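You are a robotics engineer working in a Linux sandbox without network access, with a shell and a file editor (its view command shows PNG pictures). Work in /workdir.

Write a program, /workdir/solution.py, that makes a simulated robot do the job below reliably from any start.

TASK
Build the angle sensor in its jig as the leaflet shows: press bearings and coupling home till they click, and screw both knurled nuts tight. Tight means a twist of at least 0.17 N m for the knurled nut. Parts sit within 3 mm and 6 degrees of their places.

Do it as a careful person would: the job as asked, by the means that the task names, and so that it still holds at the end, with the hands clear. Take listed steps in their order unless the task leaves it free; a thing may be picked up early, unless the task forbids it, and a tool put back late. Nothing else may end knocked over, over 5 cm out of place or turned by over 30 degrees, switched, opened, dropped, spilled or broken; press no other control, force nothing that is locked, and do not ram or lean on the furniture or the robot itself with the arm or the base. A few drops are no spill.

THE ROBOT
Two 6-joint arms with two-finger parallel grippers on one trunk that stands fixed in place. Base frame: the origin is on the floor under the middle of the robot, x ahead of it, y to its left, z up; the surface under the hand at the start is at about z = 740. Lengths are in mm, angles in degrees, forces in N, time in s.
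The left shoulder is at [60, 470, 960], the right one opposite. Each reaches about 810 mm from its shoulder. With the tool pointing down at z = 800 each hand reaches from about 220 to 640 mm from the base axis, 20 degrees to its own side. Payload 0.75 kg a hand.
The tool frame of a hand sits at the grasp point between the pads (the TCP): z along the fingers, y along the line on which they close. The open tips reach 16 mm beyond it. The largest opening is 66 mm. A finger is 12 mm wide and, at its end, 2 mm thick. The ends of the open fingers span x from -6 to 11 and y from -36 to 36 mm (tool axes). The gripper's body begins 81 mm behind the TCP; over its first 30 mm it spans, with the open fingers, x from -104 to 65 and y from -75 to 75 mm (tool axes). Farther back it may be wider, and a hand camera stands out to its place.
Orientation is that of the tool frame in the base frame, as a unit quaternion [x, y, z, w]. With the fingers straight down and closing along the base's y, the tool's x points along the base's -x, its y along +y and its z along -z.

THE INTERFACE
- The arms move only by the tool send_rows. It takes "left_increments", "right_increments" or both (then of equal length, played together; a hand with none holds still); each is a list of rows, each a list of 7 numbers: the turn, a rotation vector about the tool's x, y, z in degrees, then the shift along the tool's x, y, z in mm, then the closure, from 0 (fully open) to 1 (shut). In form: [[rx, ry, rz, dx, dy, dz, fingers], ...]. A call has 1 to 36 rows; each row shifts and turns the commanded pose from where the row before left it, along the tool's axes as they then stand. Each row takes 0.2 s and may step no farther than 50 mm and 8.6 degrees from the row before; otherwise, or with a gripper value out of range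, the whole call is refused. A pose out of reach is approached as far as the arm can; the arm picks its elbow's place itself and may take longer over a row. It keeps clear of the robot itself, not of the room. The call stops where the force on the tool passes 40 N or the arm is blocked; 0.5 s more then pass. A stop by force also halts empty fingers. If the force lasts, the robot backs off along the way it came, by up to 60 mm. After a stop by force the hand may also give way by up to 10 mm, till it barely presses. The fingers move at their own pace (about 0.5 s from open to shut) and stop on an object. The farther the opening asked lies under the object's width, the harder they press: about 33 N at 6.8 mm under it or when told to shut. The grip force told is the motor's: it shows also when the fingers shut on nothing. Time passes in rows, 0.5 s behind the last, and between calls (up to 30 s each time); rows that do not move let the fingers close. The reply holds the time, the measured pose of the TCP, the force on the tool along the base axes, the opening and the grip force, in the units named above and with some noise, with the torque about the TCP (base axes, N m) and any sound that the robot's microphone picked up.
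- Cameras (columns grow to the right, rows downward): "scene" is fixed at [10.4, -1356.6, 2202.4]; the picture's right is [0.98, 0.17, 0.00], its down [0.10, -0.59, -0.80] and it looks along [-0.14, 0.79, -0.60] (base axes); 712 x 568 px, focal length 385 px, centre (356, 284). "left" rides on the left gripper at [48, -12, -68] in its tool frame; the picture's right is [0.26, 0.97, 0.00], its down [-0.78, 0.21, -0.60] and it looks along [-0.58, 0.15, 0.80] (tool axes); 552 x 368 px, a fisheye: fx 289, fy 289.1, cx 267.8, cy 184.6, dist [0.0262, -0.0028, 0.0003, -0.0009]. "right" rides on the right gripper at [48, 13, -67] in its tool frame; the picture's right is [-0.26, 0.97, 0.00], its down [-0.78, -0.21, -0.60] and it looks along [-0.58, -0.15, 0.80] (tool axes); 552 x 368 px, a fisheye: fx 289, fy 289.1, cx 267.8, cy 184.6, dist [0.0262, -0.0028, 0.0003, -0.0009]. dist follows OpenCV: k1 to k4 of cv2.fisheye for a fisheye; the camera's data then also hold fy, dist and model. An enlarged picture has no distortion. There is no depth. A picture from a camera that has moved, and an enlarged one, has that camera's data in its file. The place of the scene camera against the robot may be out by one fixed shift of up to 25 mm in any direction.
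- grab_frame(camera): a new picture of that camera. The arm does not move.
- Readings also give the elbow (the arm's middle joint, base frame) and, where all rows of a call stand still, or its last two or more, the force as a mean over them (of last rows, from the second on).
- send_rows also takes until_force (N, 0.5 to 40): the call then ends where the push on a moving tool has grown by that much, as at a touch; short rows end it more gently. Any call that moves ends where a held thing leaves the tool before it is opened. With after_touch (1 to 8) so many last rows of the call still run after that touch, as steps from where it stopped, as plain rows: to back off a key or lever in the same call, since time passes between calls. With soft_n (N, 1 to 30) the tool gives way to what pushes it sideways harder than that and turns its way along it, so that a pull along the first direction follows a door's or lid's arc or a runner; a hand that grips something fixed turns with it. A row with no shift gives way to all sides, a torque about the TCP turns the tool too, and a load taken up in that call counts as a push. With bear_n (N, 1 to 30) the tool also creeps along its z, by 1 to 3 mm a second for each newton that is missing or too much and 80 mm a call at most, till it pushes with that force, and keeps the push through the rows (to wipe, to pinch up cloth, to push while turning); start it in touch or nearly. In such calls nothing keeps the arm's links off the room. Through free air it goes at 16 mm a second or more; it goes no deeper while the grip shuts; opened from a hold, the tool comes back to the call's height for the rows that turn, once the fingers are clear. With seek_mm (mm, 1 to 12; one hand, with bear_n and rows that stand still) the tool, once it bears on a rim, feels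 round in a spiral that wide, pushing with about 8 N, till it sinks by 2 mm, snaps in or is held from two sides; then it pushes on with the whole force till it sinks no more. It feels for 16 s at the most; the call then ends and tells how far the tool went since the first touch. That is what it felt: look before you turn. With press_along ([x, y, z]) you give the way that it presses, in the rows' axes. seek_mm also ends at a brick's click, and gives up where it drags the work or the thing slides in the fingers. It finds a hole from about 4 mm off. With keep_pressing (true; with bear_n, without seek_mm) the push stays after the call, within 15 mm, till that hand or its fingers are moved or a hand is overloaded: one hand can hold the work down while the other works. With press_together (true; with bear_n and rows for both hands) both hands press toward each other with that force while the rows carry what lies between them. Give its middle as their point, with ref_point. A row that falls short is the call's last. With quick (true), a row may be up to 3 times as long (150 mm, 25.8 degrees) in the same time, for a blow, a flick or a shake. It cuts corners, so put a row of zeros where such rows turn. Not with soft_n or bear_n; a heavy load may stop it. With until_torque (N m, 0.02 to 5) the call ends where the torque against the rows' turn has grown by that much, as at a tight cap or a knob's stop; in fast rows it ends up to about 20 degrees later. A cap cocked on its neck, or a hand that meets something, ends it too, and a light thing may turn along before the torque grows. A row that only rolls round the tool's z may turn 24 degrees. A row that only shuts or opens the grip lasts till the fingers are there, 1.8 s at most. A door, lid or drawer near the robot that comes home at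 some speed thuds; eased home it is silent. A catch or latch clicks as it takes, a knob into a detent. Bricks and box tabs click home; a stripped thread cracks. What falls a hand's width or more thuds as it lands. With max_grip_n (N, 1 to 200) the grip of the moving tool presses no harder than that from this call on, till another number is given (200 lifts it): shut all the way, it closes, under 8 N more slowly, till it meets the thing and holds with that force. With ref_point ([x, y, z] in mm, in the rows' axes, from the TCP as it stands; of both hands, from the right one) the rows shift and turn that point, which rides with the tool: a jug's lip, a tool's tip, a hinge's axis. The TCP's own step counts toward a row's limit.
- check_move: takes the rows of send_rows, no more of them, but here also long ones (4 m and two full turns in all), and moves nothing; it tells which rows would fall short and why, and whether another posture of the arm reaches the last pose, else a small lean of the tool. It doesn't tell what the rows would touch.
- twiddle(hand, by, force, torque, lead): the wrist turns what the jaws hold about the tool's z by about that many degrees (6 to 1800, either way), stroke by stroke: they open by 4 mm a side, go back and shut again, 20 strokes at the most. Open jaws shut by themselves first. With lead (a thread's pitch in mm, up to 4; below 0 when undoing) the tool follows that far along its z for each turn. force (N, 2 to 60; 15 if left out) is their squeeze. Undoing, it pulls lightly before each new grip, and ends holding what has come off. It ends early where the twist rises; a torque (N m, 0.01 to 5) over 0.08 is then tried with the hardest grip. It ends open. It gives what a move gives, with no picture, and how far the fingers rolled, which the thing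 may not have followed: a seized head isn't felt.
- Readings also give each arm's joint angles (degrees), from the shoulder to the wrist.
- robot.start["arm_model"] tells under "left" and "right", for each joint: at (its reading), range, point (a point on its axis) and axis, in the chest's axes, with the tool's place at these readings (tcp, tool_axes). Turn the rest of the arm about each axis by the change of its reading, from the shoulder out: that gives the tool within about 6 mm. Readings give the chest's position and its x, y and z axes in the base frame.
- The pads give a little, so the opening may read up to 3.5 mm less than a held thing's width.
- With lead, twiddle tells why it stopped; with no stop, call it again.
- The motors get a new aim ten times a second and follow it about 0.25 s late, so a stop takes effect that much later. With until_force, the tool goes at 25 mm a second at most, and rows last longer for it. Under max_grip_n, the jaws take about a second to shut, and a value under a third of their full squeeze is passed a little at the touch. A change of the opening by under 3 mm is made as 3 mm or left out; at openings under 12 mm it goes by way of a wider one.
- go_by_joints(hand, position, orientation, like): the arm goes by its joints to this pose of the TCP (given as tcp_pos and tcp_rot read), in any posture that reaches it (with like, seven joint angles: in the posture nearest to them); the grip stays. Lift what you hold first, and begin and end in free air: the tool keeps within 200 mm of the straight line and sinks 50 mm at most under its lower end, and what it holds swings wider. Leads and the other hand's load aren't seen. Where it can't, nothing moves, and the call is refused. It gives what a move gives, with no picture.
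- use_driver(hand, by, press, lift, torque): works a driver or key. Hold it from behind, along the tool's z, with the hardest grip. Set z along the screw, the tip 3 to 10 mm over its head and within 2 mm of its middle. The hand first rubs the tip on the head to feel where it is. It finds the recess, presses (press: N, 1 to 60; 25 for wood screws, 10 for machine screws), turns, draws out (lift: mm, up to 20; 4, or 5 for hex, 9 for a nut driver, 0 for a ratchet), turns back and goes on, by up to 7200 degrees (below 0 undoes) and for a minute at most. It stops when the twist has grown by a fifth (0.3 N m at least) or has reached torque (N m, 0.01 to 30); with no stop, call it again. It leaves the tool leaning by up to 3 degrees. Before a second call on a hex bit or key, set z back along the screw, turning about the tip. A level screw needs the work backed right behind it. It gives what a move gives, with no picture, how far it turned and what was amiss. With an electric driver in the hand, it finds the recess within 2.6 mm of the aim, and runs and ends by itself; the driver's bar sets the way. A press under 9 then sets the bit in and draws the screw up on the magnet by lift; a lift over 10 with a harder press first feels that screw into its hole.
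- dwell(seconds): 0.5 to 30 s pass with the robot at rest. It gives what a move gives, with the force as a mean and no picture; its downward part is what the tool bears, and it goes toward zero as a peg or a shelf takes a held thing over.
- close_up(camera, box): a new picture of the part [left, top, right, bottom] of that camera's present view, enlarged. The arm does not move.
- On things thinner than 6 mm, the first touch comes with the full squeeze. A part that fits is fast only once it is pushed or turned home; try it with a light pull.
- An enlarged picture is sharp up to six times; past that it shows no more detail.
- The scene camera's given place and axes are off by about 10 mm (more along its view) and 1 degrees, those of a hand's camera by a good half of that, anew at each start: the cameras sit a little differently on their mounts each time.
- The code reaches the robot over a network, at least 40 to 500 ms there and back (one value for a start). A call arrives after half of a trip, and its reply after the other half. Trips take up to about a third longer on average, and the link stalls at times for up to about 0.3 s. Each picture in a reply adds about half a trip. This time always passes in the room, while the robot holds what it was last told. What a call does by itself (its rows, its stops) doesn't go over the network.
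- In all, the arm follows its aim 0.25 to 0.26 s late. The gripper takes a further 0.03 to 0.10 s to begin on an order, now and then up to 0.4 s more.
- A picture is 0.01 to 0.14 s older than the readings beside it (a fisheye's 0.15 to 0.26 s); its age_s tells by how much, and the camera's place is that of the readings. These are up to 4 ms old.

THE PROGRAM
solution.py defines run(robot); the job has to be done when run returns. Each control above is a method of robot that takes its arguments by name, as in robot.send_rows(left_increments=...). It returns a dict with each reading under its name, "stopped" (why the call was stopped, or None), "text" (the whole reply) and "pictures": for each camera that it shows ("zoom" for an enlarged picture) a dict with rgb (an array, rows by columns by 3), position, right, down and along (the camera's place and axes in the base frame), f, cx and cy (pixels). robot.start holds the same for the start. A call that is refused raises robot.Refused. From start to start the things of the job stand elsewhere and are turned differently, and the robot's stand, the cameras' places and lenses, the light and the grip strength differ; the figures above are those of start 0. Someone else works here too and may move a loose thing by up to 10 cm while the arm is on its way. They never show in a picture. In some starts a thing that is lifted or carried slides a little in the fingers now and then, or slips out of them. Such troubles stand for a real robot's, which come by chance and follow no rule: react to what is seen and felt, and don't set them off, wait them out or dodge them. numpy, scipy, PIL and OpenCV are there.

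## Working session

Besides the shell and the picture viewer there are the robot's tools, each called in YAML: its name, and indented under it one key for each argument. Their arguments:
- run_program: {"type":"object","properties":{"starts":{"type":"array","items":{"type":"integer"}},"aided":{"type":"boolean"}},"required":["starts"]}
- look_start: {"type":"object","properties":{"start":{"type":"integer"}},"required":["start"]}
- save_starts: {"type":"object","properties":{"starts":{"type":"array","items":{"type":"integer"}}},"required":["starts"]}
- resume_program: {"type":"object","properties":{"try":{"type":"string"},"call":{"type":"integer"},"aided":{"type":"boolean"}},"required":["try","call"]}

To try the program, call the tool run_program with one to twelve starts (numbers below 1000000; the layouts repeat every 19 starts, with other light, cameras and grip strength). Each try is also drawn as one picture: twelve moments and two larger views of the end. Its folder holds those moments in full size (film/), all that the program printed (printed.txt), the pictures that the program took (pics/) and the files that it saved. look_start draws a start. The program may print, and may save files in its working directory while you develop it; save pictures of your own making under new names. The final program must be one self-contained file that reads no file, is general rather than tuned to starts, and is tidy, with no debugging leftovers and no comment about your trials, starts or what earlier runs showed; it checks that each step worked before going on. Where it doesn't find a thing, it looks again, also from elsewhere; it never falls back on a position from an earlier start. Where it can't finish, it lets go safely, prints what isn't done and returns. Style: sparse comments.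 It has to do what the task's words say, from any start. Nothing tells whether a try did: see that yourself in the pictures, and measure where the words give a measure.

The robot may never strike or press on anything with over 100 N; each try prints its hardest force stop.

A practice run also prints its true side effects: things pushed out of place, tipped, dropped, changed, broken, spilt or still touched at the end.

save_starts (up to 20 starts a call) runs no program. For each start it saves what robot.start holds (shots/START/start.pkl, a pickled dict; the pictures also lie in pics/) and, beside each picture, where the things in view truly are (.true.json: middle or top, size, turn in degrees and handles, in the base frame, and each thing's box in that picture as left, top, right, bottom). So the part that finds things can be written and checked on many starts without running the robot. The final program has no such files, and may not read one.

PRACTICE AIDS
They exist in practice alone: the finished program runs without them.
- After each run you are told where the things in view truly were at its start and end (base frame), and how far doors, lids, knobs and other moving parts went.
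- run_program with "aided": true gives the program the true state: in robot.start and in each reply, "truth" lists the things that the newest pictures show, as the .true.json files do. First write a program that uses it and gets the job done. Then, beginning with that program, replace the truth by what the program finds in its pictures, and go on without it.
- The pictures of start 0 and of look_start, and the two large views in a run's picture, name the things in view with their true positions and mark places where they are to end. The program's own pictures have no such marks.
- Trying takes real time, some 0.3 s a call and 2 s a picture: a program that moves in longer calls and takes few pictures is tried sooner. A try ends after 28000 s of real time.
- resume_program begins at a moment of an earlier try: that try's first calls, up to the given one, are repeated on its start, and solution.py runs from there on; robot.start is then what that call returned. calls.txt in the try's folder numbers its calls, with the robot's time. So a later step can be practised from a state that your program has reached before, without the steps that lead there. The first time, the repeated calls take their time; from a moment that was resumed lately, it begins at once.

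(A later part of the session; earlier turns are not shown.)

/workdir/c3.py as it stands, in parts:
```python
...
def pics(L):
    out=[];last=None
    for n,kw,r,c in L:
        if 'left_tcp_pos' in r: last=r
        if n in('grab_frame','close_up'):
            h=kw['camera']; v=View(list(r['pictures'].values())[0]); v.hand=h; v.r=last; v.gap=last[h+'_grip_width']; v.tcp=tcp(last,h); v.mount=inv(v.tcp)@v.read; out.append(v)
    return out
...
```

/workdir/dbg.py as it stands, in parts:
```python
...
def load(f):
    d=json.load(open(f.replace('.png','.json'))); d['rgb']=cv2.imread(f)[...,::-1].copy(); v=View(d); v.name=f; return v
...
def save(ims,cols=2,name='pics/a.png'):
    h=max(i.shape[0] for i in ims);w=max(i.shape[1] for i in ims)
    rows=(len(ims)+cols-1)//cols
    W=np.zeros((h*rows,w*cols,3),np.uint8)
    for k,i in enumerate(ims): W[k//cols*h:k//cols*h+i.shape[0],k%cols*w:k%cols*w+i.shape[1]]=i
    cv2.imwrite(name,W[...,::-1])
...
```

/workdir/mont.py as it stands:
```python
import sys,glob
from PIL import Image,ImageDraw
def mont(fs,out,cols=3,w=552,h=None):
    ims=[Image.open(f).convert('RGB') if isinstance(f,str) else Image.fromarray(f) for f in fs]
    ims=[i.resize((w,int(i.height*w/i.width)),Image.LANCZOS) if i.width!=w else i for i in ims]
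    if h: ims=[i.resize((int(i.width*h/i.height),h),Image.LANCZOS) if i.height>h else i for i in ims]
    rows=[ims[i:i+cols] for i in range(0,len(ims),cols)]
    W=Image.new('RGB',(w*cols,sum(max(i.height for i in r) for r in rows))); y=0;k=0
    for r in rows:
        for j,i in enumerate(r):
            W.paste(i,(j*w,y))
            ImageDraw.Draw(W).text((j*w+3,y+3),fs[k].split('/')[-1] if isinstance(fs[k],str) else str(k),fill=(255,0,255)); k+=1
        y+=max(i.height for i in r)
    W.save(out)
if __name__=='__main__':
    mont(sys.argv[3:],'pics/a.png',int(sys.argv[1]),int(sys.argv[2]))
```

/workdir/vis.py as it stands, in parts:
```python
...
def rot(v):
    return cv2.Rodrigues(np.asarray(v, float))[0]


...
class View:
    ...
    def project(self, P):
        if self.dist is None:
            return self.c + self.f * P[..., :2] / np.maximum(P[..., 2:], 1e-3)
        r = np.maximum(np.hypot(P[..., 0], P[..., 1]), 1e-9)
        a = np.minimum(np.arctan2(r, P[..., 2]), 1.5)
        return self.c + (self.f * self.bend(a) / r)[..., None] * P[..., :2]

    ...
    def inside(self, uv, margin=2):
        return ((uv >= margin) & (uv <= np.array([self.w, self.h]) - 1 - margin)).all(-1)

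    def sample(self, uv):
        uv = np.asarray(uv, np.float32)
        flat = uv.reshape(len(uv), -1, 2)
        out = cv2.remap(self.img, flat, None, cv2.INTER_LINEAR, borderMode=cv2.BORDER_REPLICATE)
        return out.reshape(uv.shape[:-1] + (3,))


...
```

run_program:
  starts: [10,11,12,13,14,15,16,17,18]
  aided: true

```text
start 10: the program ran to its end; ended at 20 s after 18 calls; force stops 0; side effects: none; picture: runs/010_start10/film.png
truly, at the start (base frame, mm): red coil middle [414.0, 261.0, 759.0], turned -101.0 degrees; blue coil middle [427.0, 328.0, 759.0], turned -101.0 degrees; red coil middle [462.0, 183.0, 759.0], turned -101.0 degrees; yellow coil middle [401.0, 195.0, 759.0], turned -101.0 degrees; sensor rotor middle [509.0, -234.0, 784.0], turned -99.0 degrees; brass collar middle [432.0, -273.0, 751.0], turned -99.0 degrees; bearing bridge middle [567.0, -314.0, 752.0], turned -99.0 degrees; white pillar middle [493.0, -333.0, 767.0], turned -99.0 degrees; white pillar middle [485.0, -387.0, 767.0], turned -99.0 degrees; ball bearing middle [545.0, 277.0, 750.0], turned -101.0 degrees; knurled nut middle [424.0, -324.0, 753.0], turned -99.0 degrees; ball bearing middle [530.0, 199.0, 750.0], turned -101.0 degrees; knurled nut middle [415.0, -379.0, 753.0], turned -99.0 degrees; shaft coupling middle [441.0, -215.0, 759.0], turned -99.0 degrees; rotor parts holder middle [493.0, -303.0, 748.0], turned -99.0 degrees; stator plate middle [540.0, 0.0, 784.0], turned -90.0 degrees
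truly, at the end (base frame, mm): red coil middle [414.0, 261.0, 759.0], turned -101.0 degrees; yellow coil middle [488.0, 317.0, 759.0], turned -101.0 degrees; red coil middle [462.0, 183.0, 759.0], turned -101.0 degrees; yellow coil middle [401.0, 195.0, 759.0], turned -101.0 degrees; blue coil middle [475.0, 250.0, 759.0], turned -101.0 degrees; sensor rotor middle [509.0, -234.0, 784.0], turned -99.0 degrees; brass collar middle [432.0, -273.0, 751.0], turned -99.0 degrees; bearing bridge middle [567.0, -314.0, 752.0], turned -99.0 degrees; white pillar middle [493.0, -333.0, 767.0], turned -99.0 degrees; white pillar middle [485.0, -387.0, 767.0], turned -99.0 degrees; ball bearing middle [545.0, 277.0, 750.0], turned -101.0 degrees; knurled nut middle [424.0, -324.0, 753.0], turned -99.0 degrees; ball bearing middle [530.0, 199.0, 750.0], turned -101.0 degrees; knurled nut middle [415.0, -379.0, 753.0], turned -99.0 degrees; shaft coupling middle [441.0, -215.0, 759.0], turned -99.0 degrees; coil holder middle [471.0, 251.0, 743.0], turned -101.0 degrees

start 11: the program ran to its end; ended at 20 s after 18 calls; force stops 0; side effects: none; picture: runs/010_start11/film.png
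truly, at the start (base frame, mm): red coil middle [522.0, 325.0, 759.0], turned -98.0 degrees; yellow coil middle [594.0, 384.0, 759.0], turned -98.0 degrees; blue coil middle [532.0, 393.0, 759.0], turned -98.0 degrees; red coil middle [574.0, 249.0, 759.0], turned -98.0 degrees; yellow coil middle [512.0, 258.0, 759.0], turned -98.0 degrees; blue coil middle [584.0, 316.0, 759.0], turned -98.0 degrees; sensor rotor middle [647.0, -213.0, 784.0], turned -102.0 degrees; brass collar middle [568.0, -248.0, 751.0], turned -102.0 degrees; bearing bridge middle [701.0, -296.0, 752.0], turned -102.0 degrees; white pillar middle [626.0, -311.0, 767.0], turned -102.0 degrees; white pillar middle [615.0, -365.0, 767.0], turned -102.0 degrees; ball bearing middle [653.0, 346.0, 750.0], turned -98.0 degrees; knurled nut middle [557.0, -299.0, 753.0], turned -102.0 degrees; ball bearing middle [641.0, 267.0, 750.0], turned -98.0 degrees; knurled nut middle [546.0, -354.0, 753.0], turned -102.0 degrees; shaft coupling middle [580.0, -191.0, 759.0], turned -102.0 degrees
truly, at the end (base frame, mm): red coil middle [522.0, 325.0, 759.0], turned -98.0 degrees; yellow coil middle [594.0, 384.0, 759.0], turned -98.0 degrees; blue coil middle [532.0, 393.0, 759.0], turned -98.0 degrees; red coil middle [574.0, 249.0, 759.0], turned -98.0 degrees; yellow coil middle [512.0, 258.0, 759.0], turned -98.0 degrees; blue coil middle [584.0, 316.0, 759.0], turned -98.0 degrees; sensor rotor middle [647.0, -213.0, 784.0], turned -102.0 degrees; brass collar middle [568.0, -248.0, 751.0], turned -102.0 degrees; bearing bridge middle [701.0, -296.0, 752.0], turned -102.0 degrees; white pillar middle [626.0, -311.0, 767.0], turned -102.0 degrees; white pillar middle [615.0, -365.0, 767.0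], turned -102.0 degrees; ball bearing middle [653.0, 346.0, 750.0], turned -98.0 degrees; knurled nut middle [557.0, -299.0, 753.0], turned -102.0 degrees; ball bearing middle [641.0, 267.0, 750.0], turned -98.0 degrees; knurled nut middle [546.0, -354.0, 753.0], turned -102.0 degrees; shaft coupling middle [580.0, -191.0, 759.0], turned -102.0 degrees

start 12: the program ran to its end; ended at 20 s after 18 calls; force stops 0; side effects: none; picture: runs/010_start12/film.png
truly, at the start (base frame, mm): red coil middle [452.0, 240.0, 759.0], turned -86.0 degrees; yellow coil middle [509.0, 312.0, 759.0], turned -86.0 degrees; blue coil middle [447.0, 307.0, 759.0], turned -86.0 degrees; red coil middle [518.0, 176.0, 759.0], turned -86.0 degrees; yellow coil middle [456.0, 172.0, 759.0], turned -86.0 degrees; blue coil middle [514.0, 244.0, 759.0], turned -86.0 degrees; sensor rotor middle [630.0, -209.0, 784.0], turned -96.0 degrees; brass collar middle [555.0, -252.0, 751.0], turned -96.0 degrees; bearing bridge middle [692.0, -286.0, 752.0], turned -96.0 degrees; white pillar middle [619.0, -308.0, 767.0], turned -96.0 degrees; white pillar middle [614.0, -363.0, 767.0], turned -96.0 degrees; ball bearing middle [575.0, 288.0, 750.0], turned -86.0 degrees; knurled nut middle [550.0, -303.0, 753.0], turned -96.0 degrees; ball bearing middle [580.0, 208.0, 750.0], turned -86.0 degrees; knurled nut middle [544.0, -359.0, 753.0], turned -96.0 degrees; shaft coupling middle [561.0, -194.0, 759.0], turned -96.0 degrees
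truly, at the end (base frame, mm): red coil middle [452.0, 240.0, 759.0], turned -86.0 degrees; yellow coil middle [509.0, 312.0, 759.0], turned -86.0 degrees; blue coil middle [447.0, 307.0, 759.0], turned -86.0 degrees; red coil middle [518.0, 176.0, 759.0], turned -86.0 degrees; yellow coil middle [456.0, 172.0, 759.0], turned -86.0 degrees; blue coil middle [514.0, 244.0, 759.0], turned -86.0 degrees; sensor rotor middle [630.0, -209.0, 784.0], turned -96.0 degrees; brass collar middle [555.0, -252.0, 751.0], turned -96.0 degrees; bearing bridge middle [692.0, -286.0, 752.0], turned -96.0 degrees; white pillar middle [619.0, -308.0, 767.0], turned -96.0 degrees; white pillar middle [614.0, -363.0, 767.0], turned -96.0 degrees; ball bearing middle [575.0, 288.0, 750.0], turned -86.0 degrees; knurled nut middle [550.0, -303.0, 753.0], turned -96.0 degrees; ball bearing middle [580.0, 208.0, 750.0], turned -86.0 degrees; knurled nut middle [544.0, -359.0, 753.0], turned -96.0 degrees; shaft coupling middle [561.0, -194.0, 759.0], turned -96.0 degrees

start 13: the program ran to its end; ended at 23 s after 18 calls; force stops 0; side effects: none; picture: runs/010_start13/film.png
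truly, at the start (base frame, mm): red coil middle [537.0, 301.0, 759.0], turned -95.0 degrees; yellow coil middle [605.0, 363.0, 759.0], turned -95.0 degrees; red coil middle [593.0, 228.0, 759.0], turned -95.0 degrees; yellow coil middle [531.0, 233.0, 759.0], turned -95.0 degrees; blue coil middle [599.0, 296.0, 759.0], turned -95.0 degrees; sensor rotor middle [515.0, -202.0, 784.0], turned -86.0 degrees; brass collar middle [449.0, -256.0, 751.0], turned -86.0 degrees; bearing bridge middle [590.0, -267.0, 752.0], turned -86.0 degrees; white pillar middle [522.0, -301.0, 767.0], turned -86.0 degrees; white pillar middle [525.0, -356.0, 767.0], turned -86.0 degrees; ball bearing middle [667.0, 330.0, 750.0], turned -95.0 degrees; knurled nut middle [452.0, -308.0, 753.0], turned -86.0 degrees; ball bearing middle [659.0, 250.0, 750.0], turned -95.0 degrees; knurled nut middle [456.0, -364.0, 753.0], turned -86.0 degrees; shaft coupling middle [445.0, -198.0, 759.0], turned -86.0 degrees; rotor parts holder middle [515.0, -272.0, 748.0], turned -86.0 degrees
truly, at the end (base frame, mm): red coil middle [537.0, 301.0, 759.0], turned -95.0 degrees; yellow coil middle [605.0, 363.0, 759.0], turned -95.0 degrees; red coil middle [593.0, 228.0, 759.0], turned -95.0 degrees; yellow coil middle [531.0, 233.0, 759.0], turned -95.0 degrees; blue coil middle [599.0, 296.0, 759.0], turned -95.0 degrees; sensor rotor middle [515.0, -202.0, 784.0], turned -86.0 degrees; brass collar middle [449.0, -256.0, 751.0], turned -86.0 degrees; bearing bridge middle [590.0, -267.0, 752.0], turned -86.0 degrees; white pillar middle [522.0, -301.0, 767.0], turned -86.0 degrees; white pillar middle [525.0, -356.0, 767.0], turned -86.0 degrees; ball bearing middle [667.0, 330.0, 750.0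], turned -95.0 degrees; knurled nut middle [452.0, -308.0, 753.0], turned -86.0 degrees; ball bearing middle [659.0, 250.0, 750.0], turned -95.0 degrees; knurled nut middle [456.0, -364.0, 753.0], turned -86.0 degrees; shaft coupling middle [445.0, -198.0, 759.0], turned -86.0 degrees; rotor parts holder middle [515.0, -272.0, 748.0], turned -86.0 degrees

start 14: the program ran to its end; ended at 23 s after 18 calls; force stops 0; side effects: none; picture: runs/010_start14/film.png
truly, at the start (base frame, mm): red coil middle [437.0, 288.0, 759.0], turned -76.0 degrees; yellow coil middle [482.0, 369.0, 759.0], turned -76.0 degrees; blue coil middle [421.0, 354.0, 759.0], turned -76.0 degrees; red coil middle [513.0, 237.0, 759.0], turned -76.0 degrees; yellow coil middle [453.0, 222.0, 759.0], turned -76.0 degrees; blue coil middle [498.0, 303.0, 759.0], turned -76.0 degrees; sensor rotor middle [634.0, -201.0, 784.0], turned -103.0 degrees; brass collar middle [555.0, -234.0, 751.0], turned -103.0 degrees; bearing bridge middle [687.0, -284.0, 752.0], turned -103.0 degrees; white pillar middle [612.0, -298.0, 767.0], turned -103.0 degrees; white pillar middle [600.0, -352.0, 767.0], turned -103.0 degrees; knurled nut middle [544.0, -285.0, 753.0], turned -103.0 degrees; ball bearing middle [569.0, 279.0, 750.0], turned -76.0 degrees; knurled nut middle [531.0, -339.0, 753.0], turned -103.0 degrees; shaft coupling middle [568.0, -177.0, 759.0], turned -103.0 degrees; stator plate middle [540.0, 0.0, 784.0], turned -90.0 degrees
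truly, at the end (base frame, mm): red coil middle [513.0, 237.0, 759.0], turned -76.0 degrees; yellow coil middle [453.0, 222.0, 759.0], turned -76.0 degrees; blue coil middle [498.0, 303.0, 759.0], turned -76.0 degrees; sensor rotor middle [634.0, -201.0, 784.0], turned -103.0 degrees; brass collar middle [555.0, -234.0, 751.0], turned -103.0 degrees; bearing bridge middle [687.0, -284.0, 752.0], turned -103.0 degrees; white pillar middle [612.0, -298.0, 767.0], turned -103.0 degrees; white pillar middle [600.0, -352.0, 767.0], turned -103.0 degrees; ball bearing middle [550.0, 357.0, 750.0], turned -76.0 degrees; knurled nut middle [544.0, -285.0, 753.0], turned -103.0 degrees; ball bearing middle [569.0, 279.0, 750.0], turned -76.0 degrees; knurled nut middle [531.0, -339.0, 753.0], turned -103.0 degrees; shaft coupling middle [568.0, -177.0, 759.0], turned -103.0 degrees; coil holder middle [494.0, 302.0, 743.0], turned -76.0 degrees; rotor parts holder middle [614.0, -268.0, 748.0], turned -103.0 degrees; stator plate middle [540.0, 0.0, 784.0], turned -90.0 degrees

start 15: the program ran to its end; ended at 28 s after 18 calls; force stops 0; side effects: none; picture: runs/010_start15/film.png
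truly, at the start (base frame, mm): red coil middle [502.0, 273.0, 759.0], turned -93.0 degrees; blue coil middle [505.0, 341.0, 759.0], turned -93.0 degrees; red coil middle [560.0, 202.0, 759.0], turned -93.0 degrees; yellow coil middle [498.0, 205.0, 759.0], turned -93.0 degrees; blue coil middle [564.0, 270.0, 759.0], turned -93.0 degrees; sensor rotor middle [551.0, -240.0, 784.0], turned -84.0 degrees; brass collar middle [486.0, -297.0, 751.0], turned -84.0 degrees; bearing bridge middle [628.0, -302.0, 752.0], turned -84.0 degrees; white pillar middle [561.0, -339.0, 767.0], turned -84.0 degrees; white pillar middle [567.0, -394.0, 767.0], turned -84.0 degrees; ball bearing middle [629.0, 307.0, 750.0], turned -93.0 degrees; knurled nut middle [492.0, -349.0, 753.0], turned -84.0 degrees; ball bearing middle [626.0, 227.0, 750.0], turned -93.0 degrees; knurled nut middle [498.0, -404.0, 753.0], turned -84.0 degrees; shaft coupling middle [480.0, -239.0, 759.0], turned -84.0 degrees; stator plate middle [540.0, 0.0, 784.0], turned -90.0 degrees
truly, at the end (base frame, mm): red coil middle [502.0, 273.0, 759.0], turned -93.0 degrees; yellow coil middle [567.0, 338.0, 759.0], turned -93.0 degrees; blue coil middle [505.0, 341.0, 759.0], turned -93.0 degrees; red coil middle [560.0, 202.0, 759.0], turned -93.0 degrees; yellow coil middle [498.0, 205.0, 759.0], turned -93.0 degrees; blue coil middle [564.0, 270.0, 759.0], turned -93.0 degrees; sensor rotor middle [551.0, -240.0, 784.0], turned -84.0 degrees; brass collar middle [486.0, -297.0, 751.0], turned -84.0 degrees; bearing bridge middle [628.0, -302.0, 752.0], turned -84.0 degrees; white pillar middle [561.0, -339.0, 767.0], turned -84.0 degrees; white pillar middle [567.0, -394.0, 767.0], turned -84.0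 degrees; ball bearing middle [629.0, 307.0, 750.0], turned -93.0 degrees; knurled nut middle [492.0, -349.0, 753.0], turned -84.0 degrees; ball bearing middle [626.0, 227.0, 750.0], turned -93.0 degrees; knurled nut middle [498.0, -404.0, 753.0], turned -84.0 degrees; shaft coupling middle [480.0, -239.0, 759.0], turned -84.0 degrees

start 16: the program ran to its end; ended at 22 s after 18 calls; force stops 0; side effects: none; picture: runs/010_start16/film.png
truly, at the start (base frame, mm): red coil middle [571.0, 253.0, 759.0], turned -77.0 degrees; yellow coil middle [616.0, 333.0, 759.0], turned -77.0 degrees; blue coil middle [556.0, 320.0, 759.0], turned -77.0 degrees; yellow coil middle [586.0, 187.0, 759.0], turned -77.0 degrees; sensor rotor middle [508.0, -206.0, 784.0], turned -118.0 degrees; brass collar middle [423.0, -217.0, 751.0], turned -118.0 degrees; bearing bridge middle [537.0, -301.0, 752.0], turned -118.0 degrees; white pillar middle [461.0, -294.0, 767.0], turned -118.0 degrees; white pillar middle [435.0, -343.0, 767.0], turned -118.0 degrees; ball bearing middle [685.0, 320.0, 750.0], turned -77.0 degrees; knurled nut middle [398.0, -263.0, 753.0], turned -118.0 degrees; knurled nut middle [372.0, -312.0, 753.0], turned -118.0 degrees; shaft coupling middle [450.0, -166.0, 759.0], turned -118.0 degrees; rotor parts holder middle [470.0, -265.0, 748.0], turned -118.0 degrees; stator plate middle [540.0, 0.0, 784.0], turned -90.0 degrees
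truly, at the end (base frame, mm): red coil middle [571.0, 253.0, 759.0], turned -77.0 degrees; yellow coil middle [616.0, 333.0, 759.0], turned -77.0 degrees; blue coil middle [556.0, 320.0, 759.0], turned -77.0 degrees; red coil middle [646.0, 201.0, 759.0], turned -77.0 degrees; yellow coil middle [586.0, 187.0, 759.0], turned -77.0 degrees; blue coil middle [631.0, 267.0, 759.0], turned -77.0 degrees; sensor rotor middle [508.0, -206.0, 784.0], turned -118.0 degrees; brass collar middle [423.0, -217.0, 751.0], turned -118.0 degrees; bearing bridge middle [537.0, -301.0, 752.0], turned -118.0 degrees; white pillar middle [461.0, -294.0, 767.0], turned -118.0 degrees; white pillar middle [435.0, -343.0, 767.0], turned -118.0 degrees; ball bearing middle [685.0, 320.0, 750.0], turned -77.0 degrees; knurled nut middle [398.0, -263.0, 753.0], turned -118.0 degrees; ball bearing middle [702.0, 242.0, 750.0], turned -77.0 degrees; knurled nut middle [372.0, -312.0, 753.0], turned -118.0 degrees; shaft coupling middle [450.0, -166.0, 759.0], turned -118.0 degrees

start 17: the program ran to its end; ended at 28 s after 18 calls; force stops 0; side effects: none; picture: runs/010_start17/film.png
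truly, at the start (base frame, mm): red coil middle [492.0, 291.0, 759.0], turned -63.0 degrees; yellow coil middle [517.0, 379.0, 759.0], turned -63.0 degrees; blue coil middle [461.0, 351.0, 759.0], turned -63.0 degrees; red coil middle [578.0, 258.0, 759.0], turned -63.0 degrees; yellow coil middle [523.0, 230.0, 759.0], turned -63.0 degrees; blue coil middle [547.0, 319.0, 759.0], turned -63.0 degrees; sensor rotor middle [566.0, -259.0, 784.0], turned -91.0 degrees; brass collar middle [494.0, -307.0, 751.0], turned -91.0 degrees; bearing bridge middle [634.0, -330.0, 752.0], turned -91.0 degrees; white pillar middle [563.0, -359.0, 767.0], turned -91.0 degrees; white pillar middle [562.0, -414.0, 767.0], turned -91.0 degrees; ball bearing middle [586.0, 383.0, 750.0], turned -63.0 degrees; knurled nut middle [493.0, -359.0, 753.0], turned -91.0 degrees; ball bearing middle [622.0, 312.0, 750.0], turned -63.0 degrees; knurled nut middle [492.0, -415.0, 753.0], turned -91.0 degrees; shaft coupling middle [496.0, -249.0, 759.0], turned -91.0 degrees
truly, at the end (base frame, mm): red coil middle [492.0, 291.0, 759.0], turned -63.0 degrees; yellow coil middle [517.0, 379.0, 759.0], turned -63.0 degrees; blue coil middle [461.0, 351.0, 759.0], turned -63.0 degrees; red coil middle [578.0, 258.0, 759.0], turned -63.0 degrees; yellow coil middle [523.0, 230.0, 759.0], turned -63.0 degrees; blue coil middle [547.0, 319.0, 759.0], turned -63.0 degrees; sensor rotor middle [566.0, -259.0, 784.0], turned -91.0 degrees; brass collar middle [494.0, -307.0, 751.0], turned -91.0 degrees; bearing bridge middle [634.0, -330.0, 752.0], turned -91.0 degrees; white pillar middle [563.0, -359.0, 767.0], turned -91.0 degrees; white pillar middle [562.0, -414.0, 767.0], turned -91.0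 degrees; ball bearing middle [586.0, 383.0, 750.0], turned -63.0 degrees; knurled nut middle [493.0, -359.0, 753.0], turned -91.0 degrees; ball bearing middle [622.0, 312.0, 750.0], turned -63.0 degrees; knurled nut middle [492.0, -415.0, 753.0], turned -91.0 degrees; shaft coupling middle [496.0, -249.0, 759.0], turned -91.0 degrees

start 18: the program ran to its end; ended at 23 s after 18 calls; force stops 0; side effects: none; picture: runs/010_start18/film.png
truly, at the start (base frame, mm): red coil middle [425.0, 251.0, 759.0], turned -64.0 degrees; blue coil middle [395.0, 312.0, 759.0], turned -64.0 degrees; red coil middle [510.0, 217.0, 759.0], turned -64.0 degrees; yellow coil middle [455.0, 190.0, 759.0], turned -64.0 degrees; blue coil middle [480.0, 278.0, 759.0], turned -64.0 degrees; sensor rotor middle [477.0, -236.0, 784.0], turned -90.0 degrees; brass collar middle [406.0, -286.0, 751.0], turned -90.0 degrees; bearing bridge middle [546.0, -307.0, 752.0], turned -90.0 degrees; white pillar middle [476.0, -336.0, 767.0], turned -90.0 degrees; white pillar middle [476.0, -391.0, 767.0], turned -90.0 degrees; knurled nut middle [406.0, -338.0, 753.0], turned -90.0 degrees; ball bearing middle [555.0, 271.0, 750.0], turned -64.0 degrees; knurled nut middle [406.0, -394.0, 753.0], turned -90.0 degrees; shaft coupling middle [407.0, -228.0, 759.0], turned -90.0 degrees; rotor parts holder middle [471.0, -306.0, 748.0], turned -90.0 degrees; stator plate middle [540.0, 0.0, 784.0], turned -90.0 degrees
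truly, at the end (base frame, mm): red coil middle [425.0, 251.0, 759.0], turned -64.0 degrees; red coil middle [510.0, 217.0, 759.0], turned -64.0 degrees; yellow coil middle [455.0, 190.0, 759.0], turned -64.0 degrees; blue coil middle [480.0, 278.0, 759.0], turned -64.0 degrees; sensor rotor middle [477.0, -236.0, 784.0], turned -90.0 degrees; brass collar middle [406.0, -286.0, 751.0], turned -90.0 degrees; bearing bridge middle [546.0, -307.0, 752.0], turned -90.0 degrees; white pillar middle [476.0, -336.0, 767.0], turned -90.0 degrees; white pillar middle [476.0, -391.0, 767.0], turned -90.0 degrees; ball bearing middle [520.0, 342.0, 750.0], turned -64.0 degrees; knurled nut middle [406.0, -338.0, 753.0], turned -90.0 degrees; ball bearing middle [555.0, 271.0, 750.0], turned -64.0 degrees; knurled nut middle [406.0, -394.0, 753.0], turned -90.0 degrees; shaft coupling middle [407.0, -228.0, 759.0], turned -90.0 degrees; coil holder middle [477.0, 276.0, 743.0], turned -64.0 degrees; rotor parts holder middle [471.0, -306.0, 748.0], turned -90.0 degrees
```

```bash
cd /workdir; ls runs/009_start0/pics/*.png; python mont.py 5 380 $(for s in $(seq 0 18); do ls runs/0{09,10}_start$s/pics/002_left.png 2>/dev/null; done)
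```

```text
runs/009_start0/pics/000_left.png
runs/009_start0/pics/000_right.png
runs/009_start0/pics/000_scene.png
runs/009_start0/pics/002_left.png
runs/009_start0/pics/004_right.png
runs/009_start0/pics/007_left.png
runs/009_start0/pics/008_zoom.png
runs/009_start0/pics/010_left.png
runs/009_start0/pics/011_zoom.png
runs/009_start0/pics/012_zoom.png
runs/009_start0/pics/016_right.png
runs/009_start0/pics/017_zoom.png
runs/009_start0/pics/019_right.png
```

View /workdir/pics/a.png

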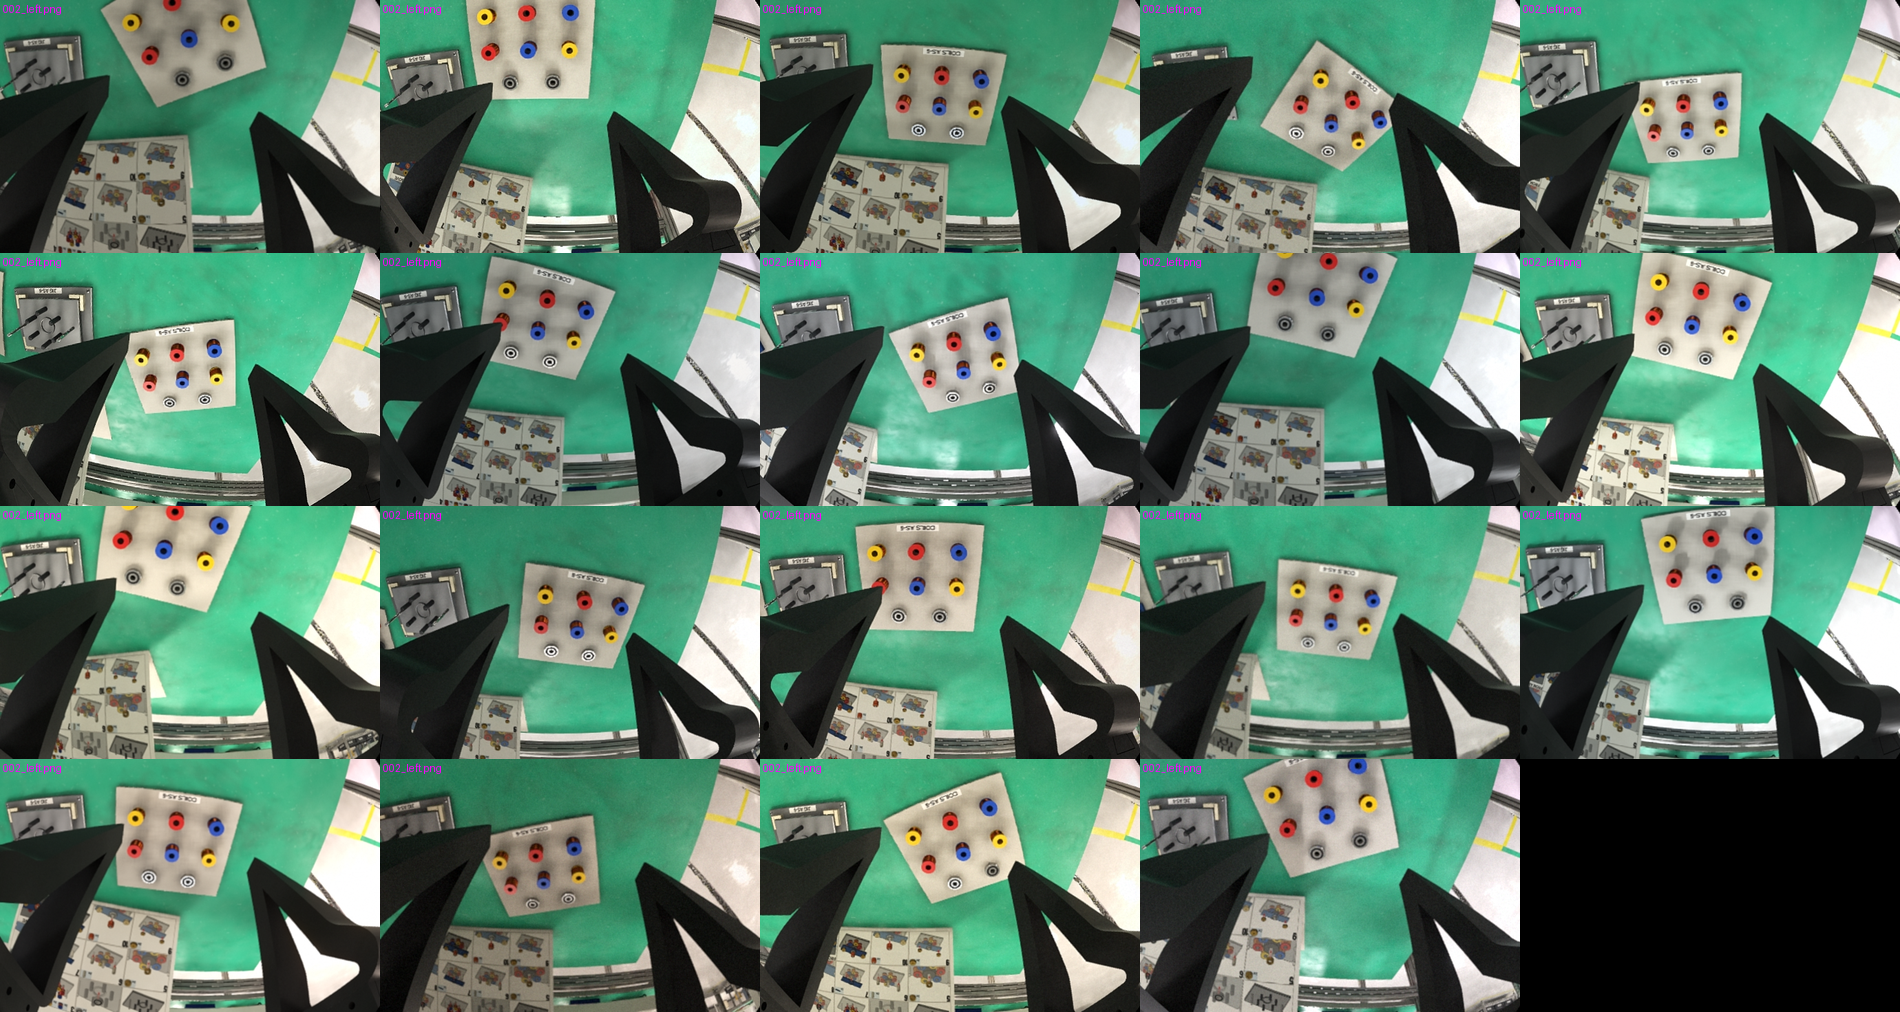

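```bash
cd /workdir; python - <<'E'
from dbg import *
from c3 import pics
ims=[]
for s in range(19):
    V=pics(pickle.load(open(glob.glob(f'runs/0{"09" if s<10 else "10"}_start{s}/log.pkl')[0],'rb')))
    # rectified mosaic of the two zooms over the fisheye
    v=V[4]; R=v.read[:3,:3]
    u,w=np.meshgrid(np.linspace(-.2,1.05,470),np.linspace(.12,-.75,330))
    d=np.stack([np.ones_like(u),-u+.25,w],-1)
    d=d@rot([0,.25,0]).T@R
    out=v.sample(v.project(d))
    for z in V[5:7]:
        dz=d@R.T@z.read[:3,:3]; uv=z.project(dz); m=z.inside(uv); out[m]=z.sample(uv)[m]
    ims.append((255*(out/255)**.7).astype(np.uint8))
save(ims,4)
E
```

```text
(no output)
```

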